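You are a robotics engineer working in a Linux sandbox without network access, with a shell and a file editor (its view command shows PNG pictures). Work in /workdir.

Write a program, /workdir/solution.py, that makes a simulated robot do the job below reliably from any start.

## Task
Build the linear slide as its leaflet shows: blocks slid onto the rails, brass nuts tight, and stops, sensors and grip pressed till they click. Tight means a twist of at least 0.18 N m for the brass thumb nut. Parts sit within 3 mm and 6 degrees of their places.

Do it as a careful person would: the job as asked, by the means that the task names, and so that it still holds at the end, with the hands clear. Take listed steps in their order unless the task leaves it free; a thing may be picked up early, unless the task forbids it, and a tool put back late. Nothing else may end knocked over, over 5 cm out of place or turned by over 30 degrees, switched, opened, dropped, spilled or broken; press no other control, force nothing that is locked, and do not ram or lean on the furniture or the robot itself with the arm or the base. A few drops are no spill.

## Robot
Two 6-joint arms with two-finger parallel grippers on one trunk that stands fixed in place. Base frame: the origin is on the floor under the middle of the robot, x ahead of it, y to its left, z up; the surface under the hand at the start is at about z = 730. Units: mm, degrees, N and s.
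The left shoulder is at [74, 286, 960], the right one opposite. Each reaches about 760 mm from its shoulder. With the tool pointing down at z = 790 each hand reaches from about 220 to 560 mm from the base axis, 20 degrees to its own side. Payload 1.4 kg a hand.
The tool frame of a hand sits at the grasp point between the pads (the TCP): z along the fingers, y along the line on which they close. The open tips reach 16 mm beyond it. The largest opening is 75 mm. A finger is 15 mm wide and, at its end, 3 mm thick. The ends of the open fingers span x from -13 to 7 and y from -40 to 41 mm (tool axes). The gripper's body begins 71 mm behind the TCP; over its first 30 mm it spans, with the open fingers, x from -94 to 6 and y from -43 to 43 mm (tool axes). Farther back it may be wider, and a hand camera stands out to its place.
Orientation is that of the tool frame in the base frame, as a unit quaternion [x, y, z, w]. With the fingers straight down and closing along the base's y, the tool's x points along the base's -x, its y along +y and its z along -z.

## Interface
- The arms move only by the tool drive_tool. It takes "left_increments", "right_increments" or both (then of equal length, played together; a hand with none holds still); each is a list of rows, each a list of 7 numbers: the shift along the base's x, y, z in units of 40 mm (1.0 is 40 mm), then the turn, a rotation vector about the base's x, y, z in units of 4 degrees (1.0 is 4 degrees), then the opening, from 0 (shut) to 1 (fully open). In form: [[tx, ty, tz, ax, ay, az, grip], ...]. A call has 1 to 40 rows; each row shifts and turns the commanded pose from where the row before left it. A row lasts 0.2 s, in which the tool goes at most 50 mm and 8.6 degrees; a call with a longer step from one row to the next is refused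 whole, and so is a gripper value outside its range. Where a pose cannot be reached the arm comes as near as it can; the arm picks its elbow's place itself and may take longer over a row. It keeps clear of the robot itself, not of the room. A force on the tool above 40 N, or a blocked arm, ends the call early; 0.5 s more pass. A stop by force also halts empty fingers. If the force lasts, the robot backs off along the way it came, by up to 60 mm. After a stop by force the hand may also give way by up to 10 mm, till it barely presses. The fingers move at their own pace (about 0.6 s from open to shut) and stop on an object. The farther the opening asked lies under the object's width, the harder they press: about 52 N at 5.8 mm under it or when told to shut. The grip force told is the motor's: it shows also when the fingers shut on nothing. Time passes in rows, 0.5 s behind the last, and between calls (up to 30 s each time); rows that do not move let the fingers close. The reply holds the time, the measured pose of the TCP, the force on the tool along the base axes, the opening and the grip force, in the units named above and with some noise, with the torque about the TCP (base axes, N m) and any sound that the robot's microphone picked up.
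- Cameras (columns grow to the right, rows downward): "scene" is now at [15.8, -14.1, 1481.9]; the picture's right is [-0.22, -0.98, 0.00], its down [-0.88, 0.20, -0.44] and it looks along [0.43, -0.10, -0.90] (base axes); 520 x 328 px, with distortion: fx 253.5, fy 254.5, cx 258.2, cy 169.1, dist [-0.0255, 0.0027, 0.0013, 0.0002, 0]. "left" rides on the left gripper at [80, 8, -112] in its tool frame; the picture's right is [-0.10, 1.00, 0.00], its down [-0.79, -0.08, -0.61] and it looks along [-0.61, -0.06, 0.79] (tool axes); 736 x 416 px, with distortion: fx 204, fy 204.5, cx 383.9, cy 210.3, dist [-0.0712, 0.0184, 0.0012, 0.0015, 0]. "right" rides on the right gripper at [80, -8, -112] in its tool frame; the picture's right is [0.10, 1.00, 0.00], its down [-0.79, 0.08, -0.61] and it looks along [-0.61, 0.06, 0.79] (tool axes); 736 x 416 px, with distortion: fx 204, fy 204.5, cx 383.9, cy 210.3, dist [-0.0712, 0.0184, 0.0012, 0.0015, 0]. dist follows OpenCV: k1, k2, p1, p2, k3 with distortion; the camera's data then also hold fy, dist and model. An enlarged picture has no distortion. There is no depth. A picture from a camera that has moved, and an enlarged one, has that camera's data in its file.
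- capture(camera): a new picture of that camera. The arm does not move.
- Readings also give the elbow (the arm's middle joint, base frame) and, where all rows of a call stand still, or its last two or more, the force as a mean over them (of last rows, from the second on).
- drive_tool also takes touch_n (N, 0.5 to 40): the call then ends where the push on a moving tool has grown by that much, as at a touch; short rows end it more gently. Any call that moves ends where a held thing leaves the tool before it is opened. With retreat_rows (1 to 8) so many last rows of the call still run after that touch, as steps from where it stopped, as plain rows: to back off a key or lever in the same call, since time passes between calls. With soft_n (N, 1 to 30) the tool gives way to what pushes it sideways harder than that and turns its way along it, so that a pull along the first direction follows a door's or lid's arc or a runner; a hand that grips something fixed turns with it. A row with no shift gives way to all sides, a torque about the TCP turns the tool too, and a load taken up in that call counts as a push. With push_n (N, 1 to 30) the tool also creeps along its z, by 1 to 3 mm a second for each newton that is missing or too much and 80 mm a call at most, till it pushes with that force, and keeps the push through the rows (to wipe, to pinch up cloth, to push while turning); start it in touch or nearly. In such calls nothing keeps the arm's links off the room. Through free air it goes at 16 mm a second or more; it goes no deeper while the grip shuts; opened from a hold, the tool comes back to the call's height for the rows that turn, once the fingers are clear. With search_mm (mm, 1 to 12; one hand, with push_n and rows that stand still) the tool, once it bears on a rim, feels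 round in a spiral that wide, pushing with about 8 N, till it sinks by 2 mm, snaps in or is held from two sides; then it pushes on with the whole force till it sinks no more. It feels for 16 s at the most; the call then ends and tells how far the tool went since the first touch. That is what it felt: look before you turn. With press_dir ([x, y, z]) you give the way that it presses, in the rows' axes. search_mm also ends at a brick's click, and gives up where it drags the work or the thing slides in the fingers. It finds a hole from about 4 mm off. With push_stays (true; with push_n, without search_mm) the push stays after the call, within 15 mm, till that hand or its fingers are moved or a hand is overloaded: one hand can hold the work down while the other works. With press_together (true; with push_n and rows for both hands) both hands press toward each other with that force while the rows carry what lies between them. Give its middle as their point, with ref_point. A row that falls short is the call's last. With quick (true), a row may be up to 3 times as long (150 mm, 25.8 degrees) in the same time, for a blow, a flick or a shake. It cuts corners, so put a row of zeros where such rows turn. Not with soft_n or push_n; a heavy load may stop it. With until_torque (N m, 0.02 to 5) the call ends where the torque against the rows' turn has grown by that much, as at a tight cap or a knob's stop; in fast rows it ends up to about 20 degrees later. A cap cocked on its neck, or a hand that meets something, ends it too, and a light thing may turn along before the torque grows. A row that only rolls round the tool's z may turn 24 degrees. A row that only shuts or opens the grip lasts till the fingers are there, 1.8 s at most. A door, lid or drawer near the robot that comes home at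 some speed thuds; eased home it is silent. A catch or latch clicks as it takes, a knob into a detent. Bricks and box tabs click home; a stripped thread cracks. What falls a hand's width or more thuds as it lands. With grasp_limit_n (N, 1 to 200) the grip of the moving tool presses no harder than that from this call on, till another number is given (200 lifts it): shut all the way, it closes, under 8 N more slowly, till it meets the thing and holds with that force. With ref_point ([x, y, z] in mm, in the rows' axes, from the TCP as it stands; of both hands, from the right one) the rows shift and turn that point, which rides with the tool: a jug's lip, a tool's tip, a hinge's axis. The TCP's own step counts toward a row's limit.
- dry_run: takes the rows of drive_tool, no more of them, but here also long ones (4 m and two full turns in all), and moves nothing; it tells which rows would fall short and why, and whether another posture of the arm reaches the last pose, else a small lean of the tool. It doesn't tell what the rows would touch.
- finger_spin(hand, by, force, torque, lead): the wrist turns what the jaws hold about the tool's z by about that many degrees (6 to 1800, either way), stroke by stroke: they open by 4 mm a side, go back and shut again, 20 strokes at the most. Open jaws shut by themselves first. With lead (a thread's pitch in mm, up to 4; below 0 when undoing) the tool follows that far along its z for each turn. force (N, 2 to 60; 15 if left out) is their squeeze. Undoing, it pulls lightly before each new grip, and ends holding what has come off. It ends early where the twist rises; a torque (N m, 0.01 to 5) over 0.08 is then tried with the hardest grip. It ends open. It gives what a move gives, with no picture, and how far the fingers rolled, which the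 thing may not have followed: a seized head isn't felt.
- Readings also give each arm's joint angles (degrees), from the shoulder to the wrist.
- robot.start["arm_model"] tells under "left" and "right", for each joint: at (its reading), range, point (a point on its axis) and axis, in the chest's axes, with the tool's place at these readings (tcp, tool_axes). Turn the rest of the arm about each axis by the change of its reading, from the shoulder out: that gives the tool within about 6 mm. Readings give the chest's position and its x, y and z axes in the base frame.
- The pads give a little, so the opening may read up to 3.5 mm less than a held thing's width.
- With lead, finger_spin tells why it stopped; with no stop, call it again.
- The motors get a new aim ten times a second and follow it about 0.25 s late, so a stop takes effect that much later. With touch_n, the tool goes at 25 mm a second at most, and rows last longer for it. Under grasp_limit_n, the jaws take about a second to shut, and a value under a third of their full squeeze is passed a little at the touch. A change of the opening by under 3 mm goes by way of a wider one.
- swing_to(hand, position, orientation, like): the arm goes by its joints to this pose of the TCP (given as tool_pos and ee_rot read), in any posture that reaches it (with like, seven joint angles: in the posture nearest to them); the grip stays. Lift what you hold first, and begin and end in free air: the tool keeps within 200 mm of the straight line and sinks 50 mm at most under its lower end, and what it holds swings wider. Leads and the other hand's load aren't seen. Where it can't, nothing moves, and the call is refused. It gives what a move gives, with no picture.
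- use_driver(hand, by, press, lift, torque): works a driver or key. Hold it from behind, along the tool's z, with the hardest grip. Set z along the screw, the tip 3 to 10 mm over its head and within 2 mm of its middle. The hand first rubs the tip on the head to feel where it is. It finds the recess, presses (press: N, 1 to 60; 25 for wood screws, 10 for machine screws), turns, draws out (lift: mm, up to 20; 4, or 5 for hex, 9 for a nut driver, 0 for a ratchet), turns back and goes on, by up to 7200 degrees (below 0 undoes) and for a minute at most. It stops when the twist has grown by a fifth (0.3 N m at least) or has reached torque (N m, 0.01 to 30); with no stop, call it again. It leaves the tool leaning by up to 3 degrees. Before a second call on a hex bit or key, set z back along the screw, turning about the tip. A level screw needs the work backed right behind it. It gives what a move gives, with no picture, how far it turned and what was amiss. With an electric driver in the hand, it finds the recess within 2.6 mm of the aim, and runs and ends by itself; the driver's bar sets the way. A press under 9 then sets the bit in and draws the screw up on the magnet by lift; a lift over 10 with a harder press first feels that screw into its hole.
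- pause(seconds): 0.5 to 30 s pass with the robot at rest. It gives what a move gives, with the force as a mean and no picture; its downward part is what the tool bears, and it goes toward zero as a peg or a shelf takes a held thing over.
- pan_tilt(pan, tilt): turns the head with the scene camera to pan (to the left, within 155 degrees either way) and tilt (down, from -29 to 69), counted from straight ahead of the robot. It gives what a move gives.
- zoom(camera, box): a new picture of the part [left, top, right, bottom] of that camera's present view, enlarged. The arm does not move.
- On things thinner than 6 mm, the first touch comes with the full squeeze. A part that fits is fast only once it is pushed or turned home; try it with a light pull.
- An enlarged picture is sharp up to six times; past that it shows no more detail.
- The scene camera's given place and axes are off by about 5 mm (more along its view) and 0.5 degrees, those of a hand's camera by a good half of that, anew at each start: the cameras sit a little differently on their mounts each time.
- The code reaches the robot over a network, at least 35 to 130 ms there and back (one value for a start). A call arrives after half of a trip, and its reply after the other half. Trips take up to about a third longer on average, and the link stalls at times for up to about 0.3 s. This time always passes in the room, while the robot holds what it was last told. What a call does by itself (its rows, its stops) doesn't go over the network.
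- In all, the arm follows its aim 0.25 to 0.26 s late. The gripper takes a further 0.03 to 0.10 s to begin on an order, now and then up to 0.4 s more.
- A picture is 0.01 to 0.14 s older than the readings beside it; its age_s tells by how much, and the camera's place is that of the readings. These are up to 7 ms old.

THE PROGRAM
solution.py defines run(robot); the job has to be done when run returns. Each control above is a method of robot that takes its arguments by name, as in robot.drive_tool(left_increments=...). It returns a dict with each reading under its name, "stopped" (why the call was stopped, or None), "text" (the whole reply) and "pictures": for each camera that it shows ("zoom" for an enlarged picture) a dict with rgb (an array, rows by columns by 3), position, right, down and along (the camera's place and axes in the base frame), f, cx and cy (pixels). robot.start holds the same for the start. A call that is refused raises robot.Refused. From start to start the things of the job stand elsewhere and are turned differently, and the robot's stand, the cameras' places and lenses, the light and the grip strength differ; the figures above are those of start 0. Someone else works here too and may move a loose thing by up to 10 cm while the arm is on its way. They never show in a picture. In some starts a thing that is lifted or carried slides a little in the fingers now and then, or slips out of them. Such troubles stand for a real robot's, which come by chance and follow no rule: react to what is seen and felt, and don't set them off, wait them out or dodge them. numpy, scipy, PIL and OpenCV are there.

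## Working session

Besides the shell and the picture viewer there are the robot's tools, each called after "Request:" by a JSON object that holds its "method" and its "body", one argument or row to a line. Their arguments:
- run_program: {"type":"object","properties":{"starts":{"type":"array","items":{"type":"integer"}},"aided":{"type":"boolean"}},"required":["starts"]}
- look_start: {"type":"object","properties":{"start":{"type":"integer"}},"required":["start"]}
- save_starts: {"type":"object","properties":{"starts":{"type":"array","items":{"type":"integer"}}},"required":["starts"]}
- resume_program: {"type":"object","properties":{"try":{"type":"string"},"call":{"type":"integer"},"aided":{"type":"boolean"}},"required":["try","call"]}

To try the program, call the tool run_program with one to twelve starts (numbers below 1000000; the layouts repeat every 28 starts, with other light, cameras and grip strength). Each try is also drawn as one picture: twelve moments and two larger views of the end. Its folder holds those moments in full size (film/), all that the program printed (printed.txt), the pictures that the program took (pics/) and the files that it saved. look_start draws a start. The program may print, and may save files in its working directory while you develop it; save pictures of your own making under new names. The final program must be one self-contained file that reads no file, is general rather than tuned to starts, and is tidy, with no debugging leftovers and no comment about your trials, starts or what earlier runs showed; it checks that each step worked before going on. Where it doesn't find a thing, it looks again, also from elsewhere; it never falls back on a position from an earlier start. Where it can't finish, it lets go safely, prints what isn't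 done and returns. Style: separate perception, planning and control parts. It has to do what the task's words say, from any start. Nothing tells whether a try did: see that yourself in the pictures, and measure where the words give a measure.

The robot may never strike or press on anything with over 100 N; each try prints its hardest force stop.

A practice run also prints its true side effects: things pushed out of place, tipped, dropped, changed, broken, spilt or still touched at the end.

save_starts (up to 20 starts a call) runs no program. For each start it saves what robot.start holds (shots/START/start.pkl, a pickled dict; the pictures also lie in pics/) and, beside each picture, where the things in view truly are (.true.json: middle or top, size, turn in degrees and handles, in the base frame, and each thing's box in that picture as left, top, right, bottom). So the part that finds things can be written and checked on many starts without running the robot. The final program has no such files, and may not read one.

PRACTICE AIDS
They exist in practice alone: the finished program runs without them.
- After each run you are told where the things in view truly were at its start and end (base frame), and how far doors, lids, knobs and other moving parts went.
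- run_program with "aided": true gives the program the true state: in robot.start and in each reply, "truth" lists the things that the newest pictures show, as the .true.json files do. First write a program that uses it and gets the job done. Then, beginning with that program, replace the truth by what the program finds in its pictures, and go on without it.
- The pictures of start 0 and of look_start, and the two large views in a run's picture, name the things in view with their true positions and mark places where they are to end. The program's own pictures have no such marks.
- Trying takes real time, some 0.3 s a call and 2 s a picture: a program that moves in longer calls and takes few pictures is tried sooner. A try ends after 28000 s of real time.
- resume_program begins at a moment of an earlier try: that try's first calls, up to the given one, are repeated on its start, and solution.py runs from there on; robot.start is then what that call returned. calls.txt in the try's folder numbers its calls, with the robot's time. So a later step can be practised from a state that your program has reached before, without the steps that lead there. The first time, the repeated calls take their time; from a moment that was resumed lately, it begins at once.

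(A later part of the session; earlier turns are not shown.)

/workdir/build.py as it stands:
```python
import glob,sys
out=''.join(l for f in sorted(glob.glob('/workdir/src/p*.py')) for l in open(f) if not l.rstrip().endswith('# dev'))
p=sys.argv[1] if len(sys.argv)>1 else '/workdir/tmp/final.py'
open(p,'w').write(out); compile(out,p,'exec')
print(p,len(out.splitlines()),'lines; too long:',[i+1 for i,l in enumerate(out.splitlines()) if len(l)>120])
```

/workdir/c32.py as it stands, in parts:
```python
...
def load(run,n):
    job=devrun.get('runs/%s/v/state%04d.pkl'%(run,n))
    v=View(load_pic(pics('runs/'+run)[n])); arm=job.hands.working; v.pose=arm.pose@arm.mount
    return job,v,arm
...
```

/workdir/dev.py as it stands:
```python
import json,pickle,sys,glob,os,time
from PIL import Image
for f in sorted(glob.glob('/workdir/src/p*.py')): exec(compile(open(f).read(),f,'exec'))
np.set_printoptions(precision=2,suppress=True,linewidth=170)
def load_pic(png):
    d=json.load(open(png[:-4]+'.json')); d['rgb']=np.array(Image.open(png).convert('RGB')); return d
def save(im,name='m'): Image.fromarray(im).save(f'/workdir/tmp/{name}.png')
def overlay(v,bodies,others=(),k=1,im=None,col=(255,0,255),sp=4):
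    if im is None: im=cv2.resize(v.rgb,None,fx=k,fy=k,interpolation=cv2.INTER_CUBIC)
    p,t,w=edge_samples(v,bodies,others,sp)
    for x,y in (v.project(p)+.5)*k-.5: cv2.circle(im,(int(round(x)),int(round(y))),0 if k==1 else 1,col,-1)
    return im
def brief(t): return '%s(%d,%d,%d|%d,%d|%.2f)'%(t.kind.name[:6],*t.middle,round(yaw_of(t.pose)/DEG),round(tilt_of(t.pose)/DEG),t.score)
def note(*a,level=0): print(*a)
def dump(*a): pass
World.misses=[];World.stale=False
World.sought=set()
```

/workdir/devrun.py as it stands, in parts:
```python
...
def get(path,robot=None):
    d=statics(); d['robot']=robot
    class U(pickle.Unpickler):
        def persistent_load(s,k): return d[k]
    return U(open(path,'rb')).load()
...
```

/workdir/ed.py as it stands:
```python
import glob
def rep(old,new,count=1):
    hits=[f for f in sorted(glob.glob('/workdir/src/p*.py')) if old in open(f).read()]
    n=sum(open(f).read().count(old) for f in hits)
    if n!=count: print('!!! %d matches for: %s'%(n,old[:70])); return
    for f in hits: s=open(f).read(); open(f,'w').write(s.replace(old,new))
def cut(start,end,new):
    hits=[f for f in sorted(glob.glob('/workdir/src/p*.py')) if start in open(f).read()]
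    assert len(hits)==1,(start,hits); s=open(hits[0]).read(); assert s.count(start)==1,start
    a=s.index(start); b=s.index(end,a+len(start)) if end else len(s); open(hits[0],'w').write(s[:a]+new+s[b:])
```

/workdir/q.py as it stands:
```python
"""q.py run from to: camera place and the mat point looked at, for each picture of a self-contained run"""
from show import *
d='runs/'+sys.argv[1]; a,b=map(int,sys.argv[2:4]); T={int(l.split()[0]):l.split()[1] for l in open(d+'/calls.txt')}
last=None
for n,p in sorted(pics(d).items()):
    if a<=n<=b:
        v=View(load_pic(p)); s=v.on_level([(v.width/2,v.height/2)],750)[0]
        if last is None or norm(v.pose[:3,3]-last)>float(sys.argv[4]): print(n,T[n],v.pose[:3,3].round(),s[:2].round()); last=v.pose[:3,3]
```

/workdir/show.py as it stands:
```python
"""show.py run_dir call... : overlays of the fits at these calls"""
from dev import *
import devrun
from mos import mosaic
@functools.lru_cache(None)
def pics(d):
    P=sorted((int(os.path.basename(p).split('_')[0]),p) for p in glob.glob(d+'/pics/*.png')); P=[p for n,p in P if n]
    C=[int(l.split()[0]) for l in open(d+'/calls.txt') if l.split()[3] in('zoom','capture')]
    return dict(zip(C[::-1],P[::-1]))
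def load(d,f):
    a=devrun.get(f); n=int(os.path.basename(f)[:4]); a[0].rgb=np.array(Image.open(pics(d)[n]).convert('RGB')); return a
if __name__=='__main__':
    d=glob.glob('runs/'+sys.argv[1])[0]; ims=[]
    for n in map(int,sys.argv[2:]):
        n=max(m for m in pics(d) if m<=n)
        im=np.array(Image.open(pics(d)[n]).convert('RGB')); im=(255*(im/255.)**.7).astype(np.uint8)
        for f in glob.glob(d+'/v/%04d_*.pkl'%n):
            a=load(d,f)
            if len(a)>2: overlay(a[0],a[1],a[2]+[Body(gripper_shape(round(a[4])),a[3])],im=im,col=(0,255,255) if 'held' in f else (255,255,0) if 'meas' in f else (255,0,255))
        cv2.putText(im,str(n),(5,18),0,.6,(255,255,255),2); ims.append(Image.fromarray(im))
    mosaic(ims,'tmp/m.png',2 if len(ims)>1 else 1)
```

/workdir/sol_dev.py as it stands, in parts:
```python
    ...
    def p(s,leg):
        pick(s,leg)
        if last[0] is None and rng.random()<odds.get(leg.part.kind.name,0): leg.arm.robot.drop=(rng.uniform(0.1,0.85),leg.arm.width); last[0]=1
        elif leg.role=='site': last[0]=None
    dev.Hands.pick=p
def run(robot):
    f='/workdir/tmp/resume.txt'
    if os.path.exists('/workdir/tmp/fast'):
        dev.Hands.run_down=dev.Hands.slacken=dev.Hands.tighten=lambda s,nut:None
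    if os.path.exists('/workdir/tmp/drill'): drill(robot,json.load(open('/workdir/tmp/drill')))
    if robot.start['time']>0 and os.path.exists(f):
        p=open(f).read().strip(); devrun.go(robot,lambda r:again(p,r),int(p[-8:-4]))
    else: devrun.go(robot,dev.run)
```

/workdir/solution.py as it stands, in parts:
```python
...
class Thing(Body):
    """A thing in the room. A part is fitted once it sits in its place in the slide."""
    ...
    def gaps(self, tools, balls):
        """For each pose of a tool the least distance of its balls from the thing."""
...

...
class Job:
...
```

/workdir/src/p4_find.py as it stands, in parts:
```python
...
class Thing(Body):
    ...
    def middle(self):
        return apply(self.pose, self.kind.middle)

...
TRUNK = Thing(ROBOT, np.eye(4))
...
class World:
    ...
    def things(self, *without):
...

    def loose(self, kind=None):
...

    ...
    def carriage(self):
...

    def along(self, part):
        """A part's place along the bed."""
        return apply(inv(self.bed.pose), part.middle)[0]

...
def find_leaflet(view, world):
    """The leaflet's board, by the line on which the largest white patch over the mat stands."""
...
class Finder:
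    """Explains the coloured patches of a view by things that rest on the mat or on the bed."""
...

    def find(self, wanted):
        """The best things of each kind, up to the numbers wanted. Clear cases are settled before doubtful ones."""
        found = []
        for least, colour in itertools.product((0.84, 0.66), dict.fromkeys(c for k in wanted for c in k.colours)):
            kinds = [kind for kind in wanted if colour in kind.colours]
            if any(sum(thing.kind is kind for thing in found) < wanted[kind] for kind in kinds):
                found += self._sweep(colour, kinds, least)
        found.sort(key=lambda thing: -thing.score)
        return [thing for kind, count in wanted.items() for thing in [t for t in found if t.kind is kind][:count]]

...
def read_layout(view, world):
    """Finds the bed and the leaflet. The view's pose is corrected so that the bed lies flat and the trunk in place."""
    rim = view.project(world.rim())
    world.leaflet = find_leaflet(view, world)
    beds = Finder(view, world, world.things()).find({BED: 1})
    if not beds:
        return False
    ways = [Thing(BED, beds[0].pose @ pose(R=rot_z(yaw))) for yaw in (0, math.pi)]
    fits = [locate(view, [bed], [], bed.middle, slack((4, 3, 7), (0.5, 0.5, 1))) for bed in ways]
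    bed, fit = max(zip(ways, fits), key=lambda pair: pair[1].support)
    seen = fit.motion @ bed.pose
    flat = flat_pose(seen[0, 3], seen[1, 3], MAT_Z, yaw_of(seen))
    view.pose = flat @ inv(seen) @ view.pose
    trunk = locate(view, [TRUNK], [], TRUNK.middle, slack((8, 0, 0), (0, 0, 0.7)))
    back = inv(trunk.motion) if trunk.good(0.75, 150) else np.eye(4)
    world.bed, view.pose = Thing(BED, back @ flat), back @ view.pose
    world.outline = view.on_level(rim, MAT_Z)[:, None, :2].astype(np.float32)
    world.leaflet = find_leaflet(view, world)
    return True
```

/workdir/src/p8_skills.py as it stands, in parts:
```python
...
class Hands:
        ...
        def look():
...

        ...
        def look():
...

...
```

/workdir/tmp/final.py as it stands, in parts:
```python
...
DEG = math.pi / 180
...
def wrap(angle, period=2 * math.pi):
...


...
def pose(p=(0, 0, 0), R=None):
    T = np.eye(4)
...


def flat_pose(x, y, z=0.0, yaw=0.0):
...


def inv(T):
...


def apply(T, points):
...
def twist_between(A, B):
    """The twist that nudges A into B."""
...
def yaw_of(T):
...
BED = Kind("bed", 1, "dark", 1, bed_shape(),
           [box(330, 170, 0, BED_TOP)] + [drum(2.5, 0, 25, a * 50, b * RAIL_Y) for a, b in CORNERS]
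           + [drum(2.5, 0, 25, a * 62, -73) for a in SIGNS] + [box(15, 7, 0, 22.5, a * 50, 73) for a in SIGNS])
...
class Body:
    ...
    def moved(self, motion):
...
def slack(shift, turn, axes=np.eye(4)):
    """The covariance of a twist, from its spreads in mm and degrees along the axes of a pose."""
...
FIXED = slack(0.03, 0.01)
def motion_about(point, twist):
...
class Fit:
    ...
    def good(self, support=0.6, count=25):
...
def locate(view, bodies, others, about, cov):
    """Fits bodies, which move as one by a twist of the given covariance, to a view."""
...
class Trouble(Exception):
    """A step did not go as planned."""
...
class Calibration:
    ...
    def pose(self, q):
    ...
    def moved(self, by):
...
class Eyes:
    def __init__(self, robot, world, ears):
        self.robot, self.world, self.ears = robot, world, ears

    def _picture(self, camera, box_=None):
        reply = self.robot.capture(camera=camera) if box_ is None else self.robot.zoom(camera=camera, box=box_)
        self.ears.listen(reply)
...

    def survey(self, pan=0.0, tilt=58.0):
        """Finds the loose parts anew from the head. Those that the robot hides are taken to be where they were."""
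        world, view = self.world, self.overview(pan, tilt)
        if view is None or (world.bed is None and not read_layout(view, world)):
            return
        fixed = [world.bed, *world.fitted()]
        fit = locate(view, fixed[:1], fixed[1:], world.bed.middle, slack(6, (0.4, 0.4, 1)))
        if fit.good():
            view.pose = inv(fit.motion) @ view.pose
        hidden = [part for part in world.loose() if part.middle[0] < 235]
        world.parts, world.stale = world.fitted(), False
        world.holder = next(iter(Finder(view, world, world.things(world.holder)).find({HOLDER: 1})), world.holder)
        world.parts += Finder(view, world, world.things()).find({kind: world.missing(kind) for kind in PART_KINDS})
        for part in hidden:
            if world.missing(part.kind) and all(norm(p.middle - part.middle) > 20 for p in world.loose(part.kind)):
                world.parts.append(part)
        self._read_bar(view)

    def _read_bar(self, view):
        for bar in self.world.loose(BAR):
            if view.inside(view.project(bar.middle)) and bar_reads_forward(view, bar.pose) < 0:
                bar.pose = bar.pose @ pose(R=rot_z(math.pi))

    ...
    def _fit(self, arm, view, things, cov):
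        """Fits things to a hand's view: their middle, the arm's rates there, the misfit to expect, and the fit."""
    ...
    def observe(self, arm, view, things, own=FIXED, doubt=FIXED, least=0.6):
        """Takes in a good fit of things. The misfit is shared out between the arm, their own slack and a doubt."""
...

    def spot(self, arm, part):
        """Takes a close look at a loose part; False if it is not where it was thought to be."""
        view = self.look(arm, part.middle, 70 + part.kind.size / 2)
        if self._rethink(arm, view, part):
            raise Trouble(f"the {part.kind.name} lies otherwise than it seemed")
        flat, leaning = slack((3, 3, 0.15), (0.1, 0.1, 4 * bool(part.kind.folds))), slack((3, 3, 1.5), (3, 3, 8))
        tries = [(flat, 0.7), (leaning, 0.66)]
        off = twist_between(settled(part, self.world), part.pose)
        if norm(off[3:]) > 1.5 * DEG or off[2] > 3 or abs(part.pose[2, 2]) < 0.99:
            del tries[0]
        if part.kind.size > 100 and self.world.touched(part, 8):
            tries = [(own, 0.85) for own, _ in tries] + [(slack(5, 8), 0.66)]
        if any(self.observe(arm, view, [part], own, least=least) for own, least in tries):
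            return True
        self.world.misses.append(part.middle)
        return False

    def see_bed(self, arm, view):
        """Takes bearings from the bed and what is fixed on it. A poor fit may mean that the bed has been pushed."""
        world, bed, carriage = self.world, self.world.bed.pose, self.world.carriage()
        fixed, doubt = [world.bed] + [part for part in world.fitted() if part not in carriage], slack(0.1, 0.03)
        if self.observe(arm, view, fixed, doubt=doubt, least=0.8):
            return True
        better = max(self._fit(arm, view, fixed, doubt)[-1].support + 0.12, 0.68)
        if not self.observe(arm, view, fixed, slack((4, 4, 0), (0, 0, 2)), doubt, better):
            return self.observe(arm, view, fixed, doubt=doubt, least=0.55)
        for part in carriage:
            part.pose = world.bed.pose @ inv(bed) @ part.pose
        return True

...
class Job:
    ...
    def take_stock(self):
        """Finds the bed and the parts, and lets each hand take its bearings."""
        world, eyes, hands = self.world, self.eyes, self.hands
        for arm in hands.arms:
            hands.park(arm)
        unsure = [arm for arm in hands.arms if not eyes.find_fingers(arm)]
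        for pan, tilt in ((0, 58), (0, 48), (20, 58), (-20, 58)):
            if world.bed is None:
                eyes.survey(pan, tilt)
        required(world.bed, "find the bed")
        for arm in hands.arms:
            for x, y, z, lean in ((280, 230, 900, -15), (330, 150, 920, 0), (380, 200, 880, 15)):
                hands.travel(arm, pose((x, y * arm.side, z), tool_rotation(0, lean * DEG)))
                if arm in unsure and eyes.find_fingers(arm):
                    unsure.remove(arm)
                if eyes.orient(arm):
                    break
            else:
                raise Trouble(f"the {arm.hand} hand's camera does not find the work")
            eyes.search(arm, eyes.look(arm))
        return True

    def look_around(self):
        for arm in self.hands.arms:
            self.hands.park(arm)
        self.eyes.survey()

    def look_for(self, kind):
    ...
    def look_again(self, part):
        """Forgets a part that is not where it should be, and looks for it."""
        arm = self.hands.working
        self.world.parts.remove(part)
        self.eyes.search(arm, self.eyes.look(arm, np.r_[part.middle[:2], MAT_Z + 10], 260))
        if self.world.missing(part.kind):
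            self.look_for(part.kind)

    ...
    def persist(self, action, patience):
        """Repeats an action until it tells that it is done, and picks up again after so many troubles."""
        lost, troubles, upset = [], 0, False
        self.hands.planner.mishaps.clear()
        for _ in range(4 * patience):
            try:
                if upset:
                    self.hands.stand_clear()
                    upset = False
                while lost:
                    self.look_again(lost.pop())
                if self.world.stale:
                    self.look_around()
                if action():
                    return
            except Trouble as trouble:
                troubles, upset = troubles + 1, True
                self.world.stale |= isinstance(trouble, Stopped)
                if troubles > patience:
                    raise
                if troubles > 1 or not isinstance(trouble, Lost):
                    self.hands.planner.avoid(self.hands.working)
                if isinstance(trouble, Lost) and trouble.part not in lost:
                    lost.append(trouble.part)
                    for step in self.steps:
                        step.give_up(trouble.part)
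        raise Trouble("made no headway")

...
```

```bash
cd /workdir && cat > tmp/e.py <<'EOF'
from ed import *
rep('''    def along(self, part):
''','''    def frame(self):
        """The bed and what is fixed on it."""
        return [self.bed] + [part for part in self.fitted() if part not in self.carriage()]

    def along(self, part):
''')
rep('''    world.leaflet = find_leaflet(view, world)
    return True
''','''    world.leaflet = find_leaflet(view, world)
    return True


def bed_motion(view, world):
    """How the bed has been moved over the mat, as a view from the head shows it; None if it has stayed."""
    def fitted(guess):
        bodies = [thing.moved(guess) for thing in (bed, *world.fitted())]
        fit = locate(view, bodies, [TRUNK], apply(guess, bed.middle), slack((5, 5, 0), (0, 0, 2)))
        return fit.support * fit.good(), fit.motion @ guess

    bed, guesses = world.bed, [np.eye(4)]
    for found in Finder(view, world, world.things(bed, *world.parts)).find({BED: 1}, (0.45,)):
        yaw = yaw_of(bed.pose) + wrap(yaw_of(found.pose) - yaw_of(bed.pose), math.pi)
        guesses.append(flat_pose(*found.pose[:3, 3], yaw) @ inv(bed.pose))
    support, motion = max(map(fitted, guesses), key=lambda rival: rival[0])
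    corners = apply(bed.pose, bed.shape.corners)
    return motion if support and np.abs(apply(motion, corners) - corners).max() > 4 else None
''')
rep('''    def find(self, wanted):
''','''    def find(self, wanted, scores=(0.84, 0.66)):
''')
rep('''itertools.product((0.84, 0.66), dict''','''itertools.product(scores, dict''')
rep('''        self.robot, self.world, self.ears = robot, world, ears

    def _picture''','''        self.robot, self.world, self.ears = robot, world, ears
        self.head_mount, self.alarms = None, 0

    def _picture''')
rep('''    def survey(self, pan=0.0, tilt=58.0):
        """Finds the loose parts anew from the head. Those that the robot hides are taken to be where they were."""
''','''    def survey(self, sited=(), pan=0.0, tilt=58.0):
        """Finds the bed and the loose parts anew from the head, but for those at their sites or under the trunk."""
''')
rep('''        fixed = [world.bed, *world.fitted()]
        fit = locate(view, fixed[:1], fixed[1:], world.bed.middle, slack(6, (0.4, 0.4, 1)))
        if fit.good():
            view.pose = inv(fit.motion) @ view.pose
        hidden = [part for part in world.loose() if part.middle[0] < 235]
        world.parts, world.stale = world.fitted(), False
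''','''        hidden = [part for part in world.loose() if part.middle[0] < 235]
        world.parts, world.stale = [part for part in world.parts if part.fitted or part in sited], False
        if self.head_mount is not None:
            view.pose = view.told @ self.head_mount
            self._follow_bed(view)
        fit = locate(view, [world.bed], world.parts, world.bed.middle, slack(6, (0.4, 0.4, 1)))
        if fit.good():
            view.pose = inv(fit.motion) @ view.pose
        if self.head_mount is None:
            self.head_mount = inv(view.told) @ view.pose
''')
rep('''    def _read_bar(self, view):
''','''    def _follow_bed(self, view):
        motion = bed_motion(view, self.world)
        if motion is not None:
            note("BEDFOUND", apply(motion, self.world.bed.middle) - self.world.bed.middle, yaw_of(motion) / DEG)  # dev
            self.alarms = 0
            for thing in (self.world.bed, *self.world.parts):
                thing.pose = motion @ thing.pose

    def _read_bar(self, view):
''')
rep('''    def spot(self, arm, part):
        """Takes a close look at a loose part; False if it is not where it was thought to be."""
        view = self.look(arm, part.middle, 70 + part.kind.size / 2)
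''','''    def check_bed(self, arm, view, least=0.5):
        """The share of the bed's edges that a view shows. Too few end the action; a false alarm lowers the demand."""
        world, fit = self.world, self._fit(arm, view, self.world.frame(), FIXED)[-1]
        note("  check bed %.2f %d" % (fit.support, fit.count))  # dev
        if not world.stale and fit.count > 60 and fit.support < least - 0.08 * self.alarms:
            world.stale, self.alarms = True, self.alarms + 1
            raise Trouble("the bed is not where it was seen")
        return fit.support

    def spot(self, arm, part):
        """Takes a close look at a loose part; False if it is not where it was thought to be."""
        view = self.look(arm, part.middle, 70 + part.kind.size / 2)
        self.check_bed(arm, view)
''')
rep('''        world, bed, carriage = self.world, self.world.bed.pose, self.world.carriage()
        fixed, doubt = [world.bed] + [part for part in world.fitted() if part not in carriage], slack(0.1, 0.03)
        if self.observe(arm, view, fixed, doubt=doubt, least=0.8):
            return True
        better = max(self._fit(arm, view, fixed, doubt)[-1].support + 0.12, 0.68)
        if not self.observe(arm, view, fixed, slack((4, 4, 0), (0, 0, 2)), doubt, better):
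            return self.observe(arm, view, fixed, doubt=doubt, least=0.55)
''','''        world, bed, frame, doubt = self.world, self.world.bed.pose, self.world.frame(), slack(0.1, 0.03)
        if self.observe(arm, view, frame, doubt=doubt, least=0.8):
            return True
        better = max(self._fit(arm, view, frame, doubt)[-1].support + 0.12, 0.77)
        if not self.observe(arm, view, frame, slack((4, 4, 0), (0, 0, 2)), doubt, better):
            self.check_bed(arm, view, 0.7)
            return self.observe(arm, view, frame, doubt=doubt, least=0.7 if world.stale else 0.55)
''')
rep('''        for part in carriage:
            part.pose = world.bed.pose''','''        for part in world.carriage():
            part.pose = world.bed.pose''')
rep('''        """The share of the bed's edges that a view shows. Too few end the action; a false alarm lowers the demand."""''',
'''        """Ends the action if a view shows too small a share of the bed's edges. A false alarm lowers the demand."""''')
rep('''            raise Trouble("the bed is not where it was seen")
        return fit.support
''','''            raise Trouble("the bed is not where it was seen")
''')
rep('''eyes.survey(pan, tilt)''','''eyes.survey(pan=pan, tilt=tilt)''')
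rep('''        self.eyes.survey()
''','''        self.eyes.survey([site.part for site in self.sites])
''')
rep('''        self.world.parts.remove(part)
''','''        self.world.parts = [other for other in self.world.parts if other is not part]
''')
rep('''                    upset = False
''','''                    upset = False
                    if self.world.bed is not None:
                        self.eyes.check_bed(self.hands.working, self.eyes.look(self.hands.working))
''')
EOF
python tmp/e.py && cat > c42.py <<'EOF'
# bed_motion on recorded surveys, with the bed believed to be elsewhere
import devrun
from dev import *
rng=np.random.default_rng(int(sys.argv[1])); import time; t0=time.time()
fs=[f for r in sys.argv[2:] for d in sorted(glob.glob('runs/%s_start*'%r)) for f in sorted(glob.glob(d+'/v/*_survey.pkl'))[1:]]
for f in rng.permutation(fs):
    if time.time()-t0>40: break
    v,w=devrun.get(f); v.rgb=np.array(Image.open(f[:-15]+'survey'+f[-15:-11]+'.png').convert('RGB'))
    w.parts=w.fitted(); true=w.bed.pose; still=bed_motion(v,w)
    r,t=rng.uniform(8,100),rng.uniform(0,6.3); m=motion_about(w.bed.middle,np.r_[r*math.cos(t),r*math.sin(t),0,0,0,rng.normal()*.1])
    for x in (w.bed,*w.parts): x.pose=m@x.pose
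    back=bed_motion(v,w)
    print(f[5:-11],len(w.parts),'still',None if still is None else twist_between(true,still@true)[[0,1,5]]*(1,1,57),'moved',None if back is None else twist_between(true,back@w.bed.pose)[[0,1,5]]*(1,1,57),flush=True)
EOF
(./P c42.py 1 050 047 048 > tmp/o1.txt 2>&1 & ./P c42.py 2 044 039 > tmp/o2.txt 2>&1; wait); cat tmp/o1.txt tmp/o2.txt
```

```text
050_start150/v/0124 2 still None moved [-0.01  0.06 -0.01]
050_start145/v/0053 0 still None moved [1.07 0.33 0.  ]
048_start90/v/0729 17 still None moved [ 1.57  0.19 -0.  ]
048_start90/v/0745 17 still None moved [ 1.58  0.21 -0.01]
048_start85/v/0087 1 still None moved [ 1.03  0.29 -0.01]
048_start83/v/0237 4 still None moved [0.88 0.61 0.01]
050_start151/v/0731 10 still None moved [ 1.43  0.45 -0.02]
050_start152/v/1396 18 still None moved [1.42 0.23 0.06]
048_start90/v/0753 17 still None moved [ 1.56  0.19 -0.  ]
047_start76/v/0648 9 still None moved [1.02 0.13 0.02]
048_start87/v/0310 4 still None moved [1.22 0.23 0.  ]
047_start76/v/0532 9 still None moved [1.01 0.13 0.01]
048_start90/v/0737 17 still None moved [ 1.57  0.18 -0.  ]
050_start145/v/0613 11 still None moved [1.1  0.17 0.01]
047_start76/v/0590 9 still None moved [1.02 0.14 0.02]
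047_start71/v/0457 9 still None moved [ 1.06 -0.11  0.  ]
050_start152/v/1313 16 still None moved [ 0.08 -0.04 -0.  ]
050_start151/v/0542 10 still None moved [ 1.44  0.44 -0.02]
050_start151/v/0605 10 still None moved [ 1.43  0.41 -0.02]
050_start152/v/0044 0 still None moved [1.26 0.48 0.  ]
050_start143/v/0199 3 still None moved [ 1.12  0.1  -0.01]
050_start152/v/0144 2 still None moved [1.25 0.49 0.  ]
047_start76/v/0475 9 still None moved [-0.01 -0.08  0.  ]
047_start76/v/0706 9 still None moved [1.02 0.14 0.01]
048_start87/v/0055 0 still None moved [1.32 0.32 0.  ]
047_start73/v/0034 0 still None moved [ 1.26 -0.03 -0.03]
050_start151/v/0668 10 still None moved [ 1.44  0.45 -0.02]
048_start61/v/0079 1 still None moved [-0.03 -0.01 -0.  ]
044_start69/v/0964 14 still None moved [ 1.13 -0.29 -0.02]
039_start51/v/0114 0 still None moved [ 1.06  0.   -0.01]
039_start54/v/0167 1 still None moved [ 0.07 -0.01  0.  ]
039_start50/v/0633 9 still None moved [1.09 0.34 0.05]
039_start47/v/0082 1 still None moved [ 1.24 -0.01  0.01]
039_start54/v/1238 9 still None moved [1.18 0.14 0.  ]
039_start54/v/0824 4 still None moved [ 1.24 -0.13  0.01]
039_start56/v/0563 9 still None moved [ 0.99 -0.27 -0.01]
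044_start69/v/1010 14 still None moved [ 1.13 -0.31 -0.02]
039_start54/v/0322 1 still None moved [1.35 0.08 0.02]
039_start50/v/0582 9 still None moved [-0.05 -0.01  0.03]
039_start54/v/1021 6 still None moved [-0.02  0.07  0.01]
044_start68/v/0121 2 still None moved [ 1.44  0.37 -0.01]
039_start50/v/0786 9 still None moved [-0.06  0.    0.02]
044_start61/v/0729 9 still None moved [ 1.12  0.48 -0.01]
044_start65/v/0230 4 still None moved [1.04 0.35 0.06]
039_start47/v/0286 1 still None moved [-0.12 -0.05 -0.04]
044_start62/v/0050 0 still None moved [ 1.43  0.41 -0.02]
039_start54/v/0116 1 still None moved [1.38 0.05 0.02]
039_start53/v/0947 15 still None moved [ 1.37  0.6  -0.01]
039_start51/v/0243 0 still None moved [ 1.07 -0.03 -0.02]
039_start53/v/0995 15 still None moved [ 0.04  0.11 -0.01]
039_start48/v/0071 1 still None moved [ 1.1   0.23 -0.01]
039_start54/v/1227 9 still None moved [1.18 0.14 0.  ]
039_start51/v/0262 0 still None moved [ 1.07 -0.05 -0.01]
044_start65/v/1209 16 still None moved [ 0.02 -0.09  0.01]
039_start51/v/0204 0 still None moved [ 1.07 -0.   -0.02]
044_start69/v/1102 14 still None moved [ 1.13 -0.26 -0.02]
039_start57/v/0782 14 still None moved [1.07 0.35 0.  ]
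044_start61/v/0780 9 still None moved [0.07 0.29 0.01]
044_start69/v/1166 14 still None moved [ 1.13 -0.28 -0.02]
039_start54/v/0609 3 still None moved [1.22 0.23 0.07]
044_start63/v/0912 14 still None moved [ 1.23  0.18 -0.01]
039_start47/v/0106 1 still None moved [1.25 0.01 0.  ]
039_start54/v/0055 0 still None moved [1.27 0.07 0.03]
044_start61/v/0678 9 still None moved [ 1.12  0.5  -0.01]
039_start53/v/0899 15 still None moved [ 1.37  0.64 -0.01]
039_start54/v/0737 4 still None moved [ 0.02 -0.05  0.02]
039_start47/v/0141 1 still None moved [ 1.25  0.   -0.  ]
039_start51/v/0090 0 still None moved [ 1.06  0.   -0.01]
039_start47/v/0189 1 still None moved [1.25 0.02 0.  ]
039_start56/v/0613 9 still None moved [ 0.99 -0.26 -0.01]
```

```bash
cd /workdir && python - <<'EOF'
s=open('sol_dev.py').read()
s=s.replace('''def run(robot):
''','''def misplace(job,rng):
    """practice only: spoils the belief about the bed, to exercise the recovery"""
    w=job.world
    for k in range(300):
        r,t=rng.uniform(25,100 if k<200 else 40),rng.uniform(0,6.3); m=dev.pose((r*dev.math.cos(t),r*dev.math.sin(t),0)); b=dev.Thing(dev.BED,m@w.bed.pose)
        if all(b.gaps(p.pose[None],p.kind.balls)[0]>6 for p in w.loose()): break
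    for x in (w.bed,*w.fitted()): x.pose=m@x.pose
    dev.note('MISPLACE',m[:2,3])
def bed_drill(robot,spec):
    rng=random.Random(str(robot.start['pictures']['scene']['f']) if 'scene' in robot.start['pictures'] else robot.start['time']); fit=dev.Job.fit; st={}
    def f(job,site):
        n=sum(s.filled for s in job.sites)
        if not st:
            st['at']=n+rng.choice(spec['after']); st['end']=st['at']+spec['more']
            if 'start156' in os.getcwd() or (abs(job.world.bed.middle[0]-405)<12 and abs(job.world.bed.middle[1]-28)<12): st['at']=-1; st['end']=3
        if n==st['at']: st['at']=-1; misplace(job,rng)
        if n>=st['end']: raise RuntimeError('drill over')
        fit(job,site)
    dev.Job.fit=f
def run(robot):
    if os.path.exists('/workdir/tmp/beddrill'): bed_drill(robot,json.load(open('/workdir/tmp/beddrill')))
''')
open('sol_dev.py','w').write(s)
EOF
echo '{"after":[0,0,1,2],"more":2}' > tmp/beddrill; cat dev.py | head -20; python build.py && python lint.py; cp sol_dev.py solution.py
```

```text
import json,pickle,sys,glob,os,time
from PIL import Image
for f in sorted(glob.glob('/workdir/src/p*.py')): exec(compile(open(f).read(),f,'exec'))
np.set_printoptions(precision=2,suppress=True,linewidth=170)
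def load_pic(png):
    d=json.load(open(png[:-4]+'.json')); d['rgb']=np.array(Image.open(png).convert('RGB')); return d
def save(im,name='m'): Image.fromarray(im).save(f'/workdir/tmp/{name}.png')
def overlay(v,bodies,others=(),k=1,im=None,col=(255,0,255),sp=4):
    if im is None: im=cv2.resize(v.rgb,None,fx=k,fy=k,interpolation=cv2.INTER_CUBIC)
    p,t,w=edge_samples(v,bodies,others,sp)
    for x,y in (v.project(p)+.5)*k-.5: cv2.circle(im,(int(round(x)),int(round(y))),0 if k==1 else 1,col,-1)
    return im
def brief(t): return '%s(%d,%d,%d|%d,%d|%.2f)'%(t.kind.name[:6],*t.middle,round(yaw_of(t.pose)/DEG),round(tilt_of(t.pose)/DEG),t.score)
def note(*a,level=0): print(*a)
def dump(*a): pass
World.misses=[];World.stale=False
World.sought=set()
/workdir/tmp/final.py 3135 lines; too long: []
unused local __init__ mask
unused local _blank_out mask
3129                 print("Stopped:", trouble)
3131         print("Not done: " + ", ".join(undone) if undone else "The slide is built.")
```

Request:
{"method": "run_program", "body": {
  "starts": [156,147,153,154,160,161]
}}

```text
start 156: the program ran to its end; ended at 240 s after 162 calls; force stops 0; side effects: none; picture: runs/054_start156/film.png
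truly, at the start (base frame, mm): slide bed middle [405.0, 28.0, 742.0], turned -90.0 degrees; slide rail middle [276.0, 48.0, 737.0], turned -92.0 degrees; slide rail middle [216.0, 108.0, 737.0], turned -85.0 degrees; runner block middle [578.0, -292.0, 751.0], turned 180.0 degrees; runner block middle [557.0, -382.0, 751.0], turned 91.0 degrees; runner block middle [408.0, -202.0, 751.0], turned -95.0 degrees; runner block middle [446.0, -305.0, 751.0], turned -87.0 degrees; slide table middle [456.0, 373.0, 748.0], turned 118.0 degrees; white scale bar middle [293.0, 412.0, 737.0], turned -1.0 degrees; brass thumb nut middle [529.0, 91.0, 737.0], turned -50.0 degrees; red end stop middle [176.0, -108.0, 749.0], turned 28.0 degrees; brass thumb nut middle [268.0, -171.0, 737.0], turned 171.0 degrees; red end stop middle [540.0, -110.0, 749.0], turned 178.0 degrees; brass thumb nut middle [191.0, -275.0, 737.0], turned 168.0 degrees; red end stop middle [474.0, -235.0, 749.0], turned -16.0 degrees; brass thumb nut middle [268.0, -121.0, 737.0], turned 120.0 degrees
truly, at the end (base frame, mm): slide bed middle [405.0, 28.0, 742.0], turned -90.0 degrees; slide rail middle [441.0, 27.0, 751.0], turned -90.0 degrees; slide rail middle [369.0, 28.0, 751.0], turned -90.0 degrees; runner block middle [578.0, -292.0, 751.0], turned 180.0 degrees; runner block middle [442.0, 53.0, 767.0], turned -90.0 degrees; runner block middle [408.0, -202.0, 751.0], turned -95.0 degrees; runner block middle [446.0, -305.0, 751.0], turned -87.0 degrees; slide table middle [456.0, 373.0, 748.0], turned 118.0 degrees; white scale bar middle [293.0, 412.0, 737.0], turned -1.0 degrees; brass thumb nut middle [529.0, 91.0, 737.0], turned -50.0 degrees; red end stop middle [176.0, -108.0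, 749.0], turned 28.0 degrees; brass thumb nut middle [268.0, -171.0, 737.0], turned 171.0 degrees; red end stop middle [540.0, -110.0, 749.0], turned 178.0 degrees; brass thumb nut middle [191.0, -275.0, 737.0], turned 168.0 degrees; red end stop middle [474.0, -235.0, 749.0], turned -16.0 degrees; brass thumb nut middle [268.0, -121.0, 737.0], turned 120.0 degrees
Stopped: drill over
Not done: blocks, stops, table, nuts, grip, sensors, scale bar
calls 162 sim 240 real 219

start 147: the program ran to its end; ended at 306 s after 236 calls; force stops 0; side effects: none; picture: runs/054_start147/film.png
truly, at the start (base frame, mm): slide bed middle [470.0, -83.0, 742.0], turned 88.0 degrees; slide rail middle [334.0, 24.0, 737.0], turned -91.0 degrees; slide rail middle [231.0, -1.0, 737.0], turned -94.0 degrees; runner block middle [732.0, -407.0, 751.0], turned -141.0 degrees; runner block middle [269.0, -387.0, 751.0], turned 128.0 degrees; runner block middle [532.0, -427.0, 751.0], turned 24.0 degrees; runner block middle [450.0, -417.0, 751.0], turned -99.0 degrees; slide table middle [629.0, 284.0, 748.0], turned -73.0 degrees; white scale bar middle [430.0, 241.0, 737.0], turned 106.0 degrees; brass thumb nut middle [665.0, -298.0, 737.0], turned 106.0 degrees; red end stop middle [284.0, -441.0, 749.0], turned -119.0 degrees; brass thumb nut middle [266.0, -196.0, 737.0], turned 130.0 degrees; red end stop middle [429.0, -306.0, 749.0], turned 72.0 degrees; brass thumb nut middle [329.0, -247.0, 737.0], turned -135.0 degrees; red end stop middle [516.0, -297.0, 749.0], turned -59.0 degrees; brass thumb nut middle [590.0, -302.0, 737.0], turned -110.0 degrees
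truly, at the end (base frame, mm): slide bed middle [470.0, -83.0, 742.0], turned 88.0 degrees; slide rail middle [506.0, -84.0, 751.0], turned -92.0 degrees; slide rail middle [434.0, -81.0, 751.0], turned -92.0 degrees; runner block middle [732.0, -407.0, 751.0], turned -141.0 degrees; runner block middle [269.0, -387.0, 751.0], turned 128.0 degrees; runner block middle [507.0, -56.0, 767.0], turned -93.0 degrees; runner block middle [505.0, -112.0, 767.0], turned 87.0 degrees; slide table middle [629.0, 284.0, 748.0], turned -73.0 degrees; white scale bar middle [430.0, 241.0, 737.0], turned 106.0 degrees; brass thumb nut middle [665.0, -298.0, 737.0], turned 106.0 degrees; red end stop middle [284.0, -441.0, 749.0], turned -119.0 degrees; brass thumb nut middle [266.0, -196.0, 737.0], turned 130.0 degrees; red end stop middle [429.0, -306.0, 749.0], turned 72.0 degrees; brass thumb nut middle [329.0, -247.0, 737.0], turned -135.0 degrees; red end stop middle [516.0, -297.0, 749.0], turned -59.0 degrees; brass thumb nut middle [590.0, -302.0, 737.0], turned -110.0 degrees
Stopped: drill over
Not done: blocks, stops, table, nuts, grip, sensors, scale bar
calls 236 sim 306 real 288

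start 153: the program ran to its end; ended at 401 s after 295 calls; force stops 0; side effects: none; picture: runs/054_start153/film.png
truly, at the start (base frame, mm): slide bed middle [405.0, -72.0, 742.0], turned -90.0 degrees; slide rail middle [185.0, -133.0, 737.0], turned 87.0 degrees; slide rail middle [230.0, -12.0, 737.0], turned -87.0 degrees; runner block middle [536.0, -476.0, 751.0], turned 143.0 degrees; runner block middle [521.0, -392.0, 751.0], turned 0.0 degrees; runner block middle [398.0, -294.0, 751.0], turned 98.0 degrees; runner block middle [186.0, -358.0, 751.0], turned -103.0 degrees; slide table middle [518.0, 279.0, 748.0], turned -95.0 degrees; white scale bar middle [351.0, 182.0, 737.0], turned -25.0 degrees; brass thumb nut middle [184.0, -295.0, 737.0], turned -169.0 degrees; red end stop middle [260.0, -254.0, 749.0], turned -137.0 degrees; brass thumb nut middle [253.0, -363.0, 737.0], turned -177.0 degrees; red end stop middle [453.0, -315.0, 749.0], turned -86.0 degrees; brass thumb nut middle [281.0, -421.0, 737.0], turned 113.0 degrees; red end stop middle [426.0, -400.0, 749.0], turned 93.0 degrees; brass thumb nut middle [224.0, -427.0, 737.0], turned 2.0 degrees
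truly, at the end (base frame, mm): slide bed middle [405.0, -72.0, 742.0], turned -90.0 degrees; slide rail middle [369.0, -72.0, 751.0], turned 90.0 degrees; slide rail middle [441.0, -72.0, 751.0], turned -90.0 degrees; runner block middle [441.0, -98.0, 767.0], turned -91.0 degrees; runner block middle [441.0, -42.0, 767.0], turned 89.0 degrees; runner block middle [398.0, -294.0, 751.0], turned 98.0 degrees; runner block middle [186.0, -358.0, 751.0], turned -103.0 degrees; slide table middle [518.0, 279.0, 748.0], turned -95.0 degrees; white scale bar middle [351.0, 182.0, 737.0], turned -25.0 degrees; brass thumb nut middle [184.0, -295.0, 737.0], turned -169.0 degrees; red end stop middle [260.0, -254.0, 749.0], turned -137.0 degrees; brass thumb nut middle [253.0, -363.0, 737.0], turned -177.0 degrees; red end stop middle [453.0, -315.0, 749.0], turned -86.0 degrees; brass thumb nut middle [281.0, -421.0, 737.0], turned 113.0 degrees; red end stop middle [426.0, -400.0, 749.0], turned 93.0 degrees; brass thumb nut middle [224.0, -427.0, 737.0], turned 2.0 degrees
Stopped: drill over
Not done: blocks, stops, table, nuts, grip, sensors, scale bar
calls 295 sim 401 real 352

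start 154: the program ran to its end; ended at 161 s after 109 calls; force stops 0; side effects: none; picture: runs/054_start154/film.png
truly, at the start (base frame, mm): slide bed middle [505.0, 28.0, 742.0], turned -90.0 degrees; slide rail middle [388.0, 47.0, 737.0], turned -88.0 degrees; slide rail middle [286.0, 11.0, 737.0], turned -86.0 degrees; runner block middle [603.0, -365.0, 751.0], turned -173.0 degrees; runner block middle [574.0, -232.0, 751.0], turned 141.0 degrees; runner block middle [714.0, -238.0, 751.0], turned 40.0 degrees; runner block middle [500.0, -323.0, 751.0], turned 58.0 degrees; slide table middle [558.0, 381.0, 748.0], turned 139.0 degrees; white scale bar middle [353.0, 391.0, 737.0], turned -66.0 degrees; brass thumb nut middle [358.0, -212.0, 737.0], turned 167.0 degrees; red end stop middle [290.0, -173.0, 749.0], turned 63.0 degrees; brass thumb nut middle [273.0, -297.0, 737.0], turned 82.0 degrees; red end stop middle [552.0, -195.0, 742.0], turned -43.0 degrees; brass thumb nut middle [379.0, -280.0, 737.0], turned 91.0 degrees; red end stop middle [310.0, -245.0, 749.0], turned 93.0 degrees; brass thumb nut middle [323.0, -330.0, 737.0], turned -31.0 degrees
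truly, at the end (base frame, mm): slide bed middle [505.0, 28.0, 742.0], turned -90.0 degrees; slide rail middle [541.0, 29.0, 751.0], turned -90.0 degrees; slide rail middle [469.0, 28.0, 751.0], turned -90.0 degrees; runner block middle [603.0, -365.0, 751.0], turned -173.0 degrees; runner block middle [574.0, -232.0, 751.0], turned 141.0 degrees; runner block middle [714.0, -238.0, 751.0], turned 40.0 degrees; runner block middle [500.0, -323.0, 751.0], turned 58.0 degrees; slide table middle [558.0, 381.0, 748.0], turned 139.0 degrees; white scale bar middle [353.0, 391.0, 737.0], turned -66.0 degrees; brass thumb nut middle [358.0, -212.0, 737.0], turned 167.0 degrees; red end stop middle [290.0, -173.0, 749.0], turned 63.0 degrees; brass thumb nut middle [273.0, -297.0, 737.0], turned 82.0 degrees; red end stop middle [552.0, -195.0, 742.0], turned -43.0 degrees; brass thumb nut middle [379.0, -280.0, 737.0], turned 91.0 degrees; red end stop middle [310.0, -245.0, 749.0], turned 93.0 degrees; brass thumb nut middle [323.0, -330.0, 737.0], turned -31.0 degrees
Stopped: drill over
Not done: blocks, stops, table, nuts, grip, sensors, scale bar
calls 109 sim 160 real 139

start 160: the program ran to its end; ended at 356 s after 266 calls; force stops 0; side effects: none; picture: runs/054_start160/film.png
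truly, at the start (base frame, mm): slide bed middle [405.0, 78.0, 742.0], turned -90.0 degrees; slide rail middle [286.0, 105.0, 737.0], turned -87.0 degrees; slide rail middle [195.0, 166.0, 737.0], turned 88.0 degrees; runner block middle [475.0, -181.0, 751.0], turned -146.0 degrees; runner block middle [253.0, -74.0, 751.0], turned 72.0 degrees; runner block middle [541.0, -269.0, 751.0], turned -167.0 degrees; runner block middle [452.0, -257.0, 751.0], turned 31.0 degrees; slide table middle [533.0, 389.0, 748.0], turned -30.0 degrees; white scale bar middle [295.0, 331.0, 737.0], turned 144.0 degrees; brass thumb nut middle [266.0, -277.0, 737.0], turned -118.0 degrees; red end stop middle [529.0, 29.0, 749.0], turned -74.0 degrees; brass thumb nut middle [196.0, -26.0, 737.0], turned -172.0 degrees; red end stop middle [189.0, -132.0, 749.0], turned -85.0 degrees; brass thumb nut middle [219.0, -177.0, 737.0], turned -174.0 degrees; red end stop middle [365.0, -201.0, 753.0], turned 121.0 degrees; brass thumb nut middle [411.0, -118.0, 737.0], turned 91.0 degrees
truly, at the end (base frame, mm): slide bed middle [405.0, 78.0, 742.0], turned -90.0 degrees; slide rail middle [441.0, 78.0, 751.0], turned -90.0 degrees; slide rail middle [369.0, 78.0, 751.0], turned 90.0 degrees; runner block middle [475.0, -181.0, 751.0], turned -146.0 degrees; runner block middle [441.0, 105.0, 767.0], turned 90.0 degrees; runner block middle [441.0, 49.0, 767.0], turned -90.0 degrees; runner block middle [452.0, -257.0, 751.0], turned 31.0 degrees; slide table middle [533.0, 389.0, 748.0], turned -30.0 degrees; white scale bar middle [295.0, 331.0, 737.0], turned 144.0 degrees; brass thumb nut middle [266.0, -277.0, 737.0], turned -118.0 degrees; red end stop middle [529.0,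 29.0, 749.0], turned -74.0 degrees; brass thumb nut middle [196.0, -26.0, 737.0], turned -172.0 degrees; red end stop middle [189.0, -132.0, 749.0], turned -85.0 degrees; brass thumb nut middle [219.0, -177.0, 737.0], turned -174.0 degrees; red end stop middle [365.0, -201.0, 753.0], turned 121.0 degrees; brass thumb nut middle [411.0, -118.0, 737.0], turned 91.0 degrees
Stopped: drill over
Not done: blocks, stops, table, nuts, grip, sensors, scale bar
calls 266 sim 356 real 306

start 161: the program ran to its end; ended at 167 s after 126 calls; force stops 0; side effects: none; picture: runs/054_start161/film.png
truly, at the start (base frame, mm): slide bed middle [455.0, 78.0, 742.0], turned -90.0 degrees; slide rail middle [319.0, 184.0, 737.0], turned 93.0 degrees; slide rail middle [252.0, 155.0, 737.0], turned -82.0 degrees; runner block middle [516.0, -143.0, 751.0], turned -34.0 degrees; runner block middle [599.0, -259.0, 751.0], turned 127.0 degrees; runner block middle [239.0, -55.0, 751.0], turned 67.0 degrees; runner block middle [293.0, -330.0, 751.0], turned -24.0 degrees; slide table middle [561.0, 400.0, 748.0], turned -96.0 degrees; white scale bar middle [455.0, 416.0, 737.0], turned -88.0 degrees; brass thumb nut middle [300.0, -49.0, 737.0], turned 167.0 degrees; red end stop middle [447.0, -158.0, 749.0], turned -167.0 degrees; brass thumb nut middle [307.0, -170.0, 737.0], turned 103.0 degrees; red end stop middle [448.0, -275.0, 749.0], turned -39.0 degrees; brass thumb nut middle [502.0, -234.0, 737.0], turned 0.0 degrees; red end stop middle [278.0, -253.0, 749.0], turned 81.0 degrees; brass thumb nut middle [441.0, -210.0, 737.0], turned -94.0 degrees
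truly, at the end (base frame, mm): slide bed middle [455.0, 78.0, 742.0], turned -90.0 degrees; slide rail middle [491.0, 78.0, 751.0], turned 90.0 degrees; slide rail middle [419.0, 78.0, 751.0], turned -90.0 degrees; runner block middle [516.0, -143.0, 751.0], turned -34.0 degrees; runner block middle [599.0, -259.0, 751.0], turned 127.0 degrees; runner block middle [239.0, -55.0, 751.0], turned 67.0 degrees; runner block middle [293.0, -330.0, 751.0], turned -24.0 degrees; slide table middle [561.0, 400.0, 748.0], turned -96.0 degrees; white scale bar middle [455.0, 416.0, 737.0], turned -88.0 degrees; brass thumb nut middle [300.0, -49.0, 737.0], turned 167.0 degrees; red end stop middle [447.0, -158.0, 749.0], turned -167.0 degrees; brass thumb nut middle [307.0, -170.0, 737.0], turned 103.0 degrees; red end stop middle [448.0, -275.0, 749.0], turned -39.0 degrees; brass thumb nut middle [502.0, -234.0, 737.0], turned 0.0 degrees; red end stop middle [278.0, -253.0, 749.0], turned 81.0 degrees; brass thumb nut middle [441.0, -210.0, 737.0], turned -94.0 degrees
Stopped: drill over
Not done: blocks, stops, table, nuts, grip, sensors, scale bar
calls 126 sim 167 real 143
```

```bash
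cd /workdir && cp old/solution_053.py solution.py; for s in 156 147 153 154 160 161; do echo == $s; ./L 054_start$s 0 999 'MISPL|BED|TROUBLE|check bed|SITE' | cut -c1-90 | tr '\n' ';'; echo; done; sed -n 22,30p runs/053_start156/calls.txt; sed -n 22,30p runs/054_start156/calls.txt; ./P q.py 054_start156 0 40 25
```

```text
== 156
25 38 SITE rail [0. 36. 14.];29 46 check bed 0.87 270;32 49 check bed 0.92 230;35 52 check bed 0.91 154;51 71 SITE rail [0. -36. 14.];57 85 check bed 0.78 137;60 88 check bed 0.86 178;64 92 check bed 0.84 197;96 132 SITE block [-28.2 36. 16.];101 143 check bed 0.95 155;103 145 check bed 0.97 209;106 148 check bed 0.95 84;106 148 TROUBLE the block lies otherwise than it seemed;108 152 check bed 0.85 136;108 152 SITE block [-28.2 36. 16.];111 160 check bed 0.00 0;113 164 check bed 0.00 0;116 169 check bed 0.00 0;
== 147
25 32 SITE rail [0. -36. 14.];28 37 check bed 0.99 294;30 39 check bed 0.97 279;33 41 check bed 0.98 244;49 61 SITE rail [0. 36. 14.];53 66 check bed 0.94 77;56 69 check bed 0.88 80;60 73 check bed 0.87 81;82 96 MISPLACE [-23.8 36.68];82 96 SITE block [28.2 -36. 16.];85 101 check bed 0.00 0;87 105 check bed 0.00 0;90 110 check bed 0.00 0;96 123 check bed 0.09 484;96 123 TROUBLE the bed is not where it was seen;100 128 check bed 0.04 93;101 128 check bed 0.23 167;106 135 check bed 0.16 198;118 142 BEDFOUND [24.84 -36.96 -2.] -0.00;118 142 SITE block [28.2 -36. 16.];122 155 check bed 0.00 0;125 158 check bed 0.00 0;128 161 check bed 0.00 0;177 223 SITE block [-28.2 -36. 16.];182 233 check bed 0.00 0;185 236 check bed 0.00 0;188 239 check bed 0.00 0;
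== 153
25 34 SITE rail [0. 36. 14.];31 46 check bed 0.87 206;34 49 check bed 0.82 196;40 56 check bed 0.83 187;68 88 SITE rail [0. -36. 14.];74 107 check bed 0.00 0;77 110 check bed 0.00 0;88 125 check bed 0.96 47;88 125 TROUBLE the rail did not go where it was pushed;90 127 check bed 0.86 99;91 127 SITE rail [0. -36. 14.];97 143 check bed 0.85 166;100 146 check bed 0.87 164;102 148 check bed 0.87 165;117 167 MISPLACE [-25.99 31.74];117 167 SITE block [-28.2 36. 16.];122 177 check bed 0.00 0;124 179 check bed 0.00 0;129 185 check bed 0.00 0;135 196 check bed 0.06 424;135 196 TROUBLE the bed is not where it was seen;139 203 check bed 0.01 38;140 203 check bed 0.35 163;145 210 check bed 0.39 159;157 215 BEDFOUND [27.02 -31.95 -2.] -0.00;157 215 SITE block [-28.2 36. 16.];160 228 check bed 0.98 73;162 229 check bed 0.98 70;168 236 check bed 0.99 74;225 309 SITE block [28.2 36. 16.];230 319 check bed 0.00 0;236 326 check bed 0.00 0;238 328 check bed 0.00 0;
== 154
20 32 MISPLACE [-14.82 23.44];20 32 SITE rail [0. 36. 14.];25 42 check bed 0.33 152;25 42 TROUBLE the bed is not where it was seen;27 44 check bed 0.62 227;34 50 BEDFOUND [14.78 -23.4 0.] -0.02;34 50 SITE rail [0. 36. 14.];37 65 check bed 0.89 262;39 67 check bed 0.84 248;42 70 check bed 0.85 240;69 102 SITE rail [0. -36. 14.];74 115 check bed 0.85 172;77 118 check bed 0.80 163;80 121 check bed 0.78 162;
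== 160
25 32 SITE rail [0. 36. 14.];30 42 check bed 0.90 196;33 44 check bed 0.86 193;35 46 check bed 0.86 175;50 63 SITE rail [0. -36. 14.];56 83 check bed 0.86 63;59 86 check bed 0.90 81;61 87 TROUBLE the right arm fell short;63 89 check bed 0.93 231;75 96 SITE rail [0. -36. 14.];80 119 check bed 0.82 13;83 121 check bed 0.79 11;90 130 check bed 0.92 73;90 130 SITE rail [0. -36. 14.];96 144 check bed 0.93 175;98 146 check bed 0.84 176;102 150 check bed 0.82 176;119 168 MISPLACE [-23.21 9.85];119 168 SITE block [-28.2 36. 16.];124 180 check bed 0.08 74;124 180 TROUBLE the bed is not where it was seen;126 182 check bed 0.61 121;138 188 BEDFOUND [23.29 -9.83 0.] 0.00;138 188 SITE block [-28.2 36. 16.];141 202 check bed 0.99 96;144 205 check bed 0.99 100;150 212 check bed 0.97 102;204 274 SITE block [28.2 36. 16.];209 283 check bed 0.00 0;213 287 check bed 0.00 0;217 292 check bed 0.00 0;
== 161
25 31 MISPLACE [42.95 -19.08];25 31 SITE rail [0. 36. 14.];31 42 check bed 0.37 218;31 42 TROUBLE the bed is not where it was seen;33 44 check bed 0.33 256;45 50 BEDFOUND [-41.76 19.47 -2.] -0.05;45 50 SITE rail [0. 36. 14.];48 65 check bed 0.89 170;51 68 check bed 0.89 168;56 73 check bed 0.90 154;60 79 TROUBLE the rail slipped out of the fingers;62 81 check bed 0.91 273;63 81 SITE rail [0. 36. 14.];68 99 check bed 0.94 334;71 102 check bed 0.95 324;76 108 check bed 0.92 300;96 129 SITE rail [0. -36. 14.];100 135 check bed 0.97 116;102 136 check bed 0.96 112;106 140 check bed 0.95 108;
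22 38.0 s drive_tool
23 38.9 s swing_to
24 39.0 s capture
25 39.3 s capture
26 41.7 s drive_tool
27 45.4 s drive_tool
28 46.3 s swing_to
29 46.4 s zoom
30 48.2 s drive_tool
22 37.7 s drive_tool
23 38.5 s swing_to
24 38.6 s capture
25 39.0 s capture
26 41.1 s drive_tool
27 44.7 s drive_tool
28 45.6 s swing_to
29 45.7 s zoom
30 47.5 s drive_tool
3 6.9 [ 127.  519. 1109.] [361. 619.]
4 7.1 [ 125. -517. 1111.] [ 351. -627.]
6 8.5 [  25.   -0. 1489.] [508.  -6.]
18 29.6 [ 231.  238. 1027.] [339. 198.]
24 38.6 [ 230. -237. 1027.] [ 340. -244.]
29 45.7 [267. -58. 877.] [271.  37.]
35 51.7 [265. -50. 841.] [271.  53.]
40 58.9 [438. -74. 895.] [443.  45.]
```

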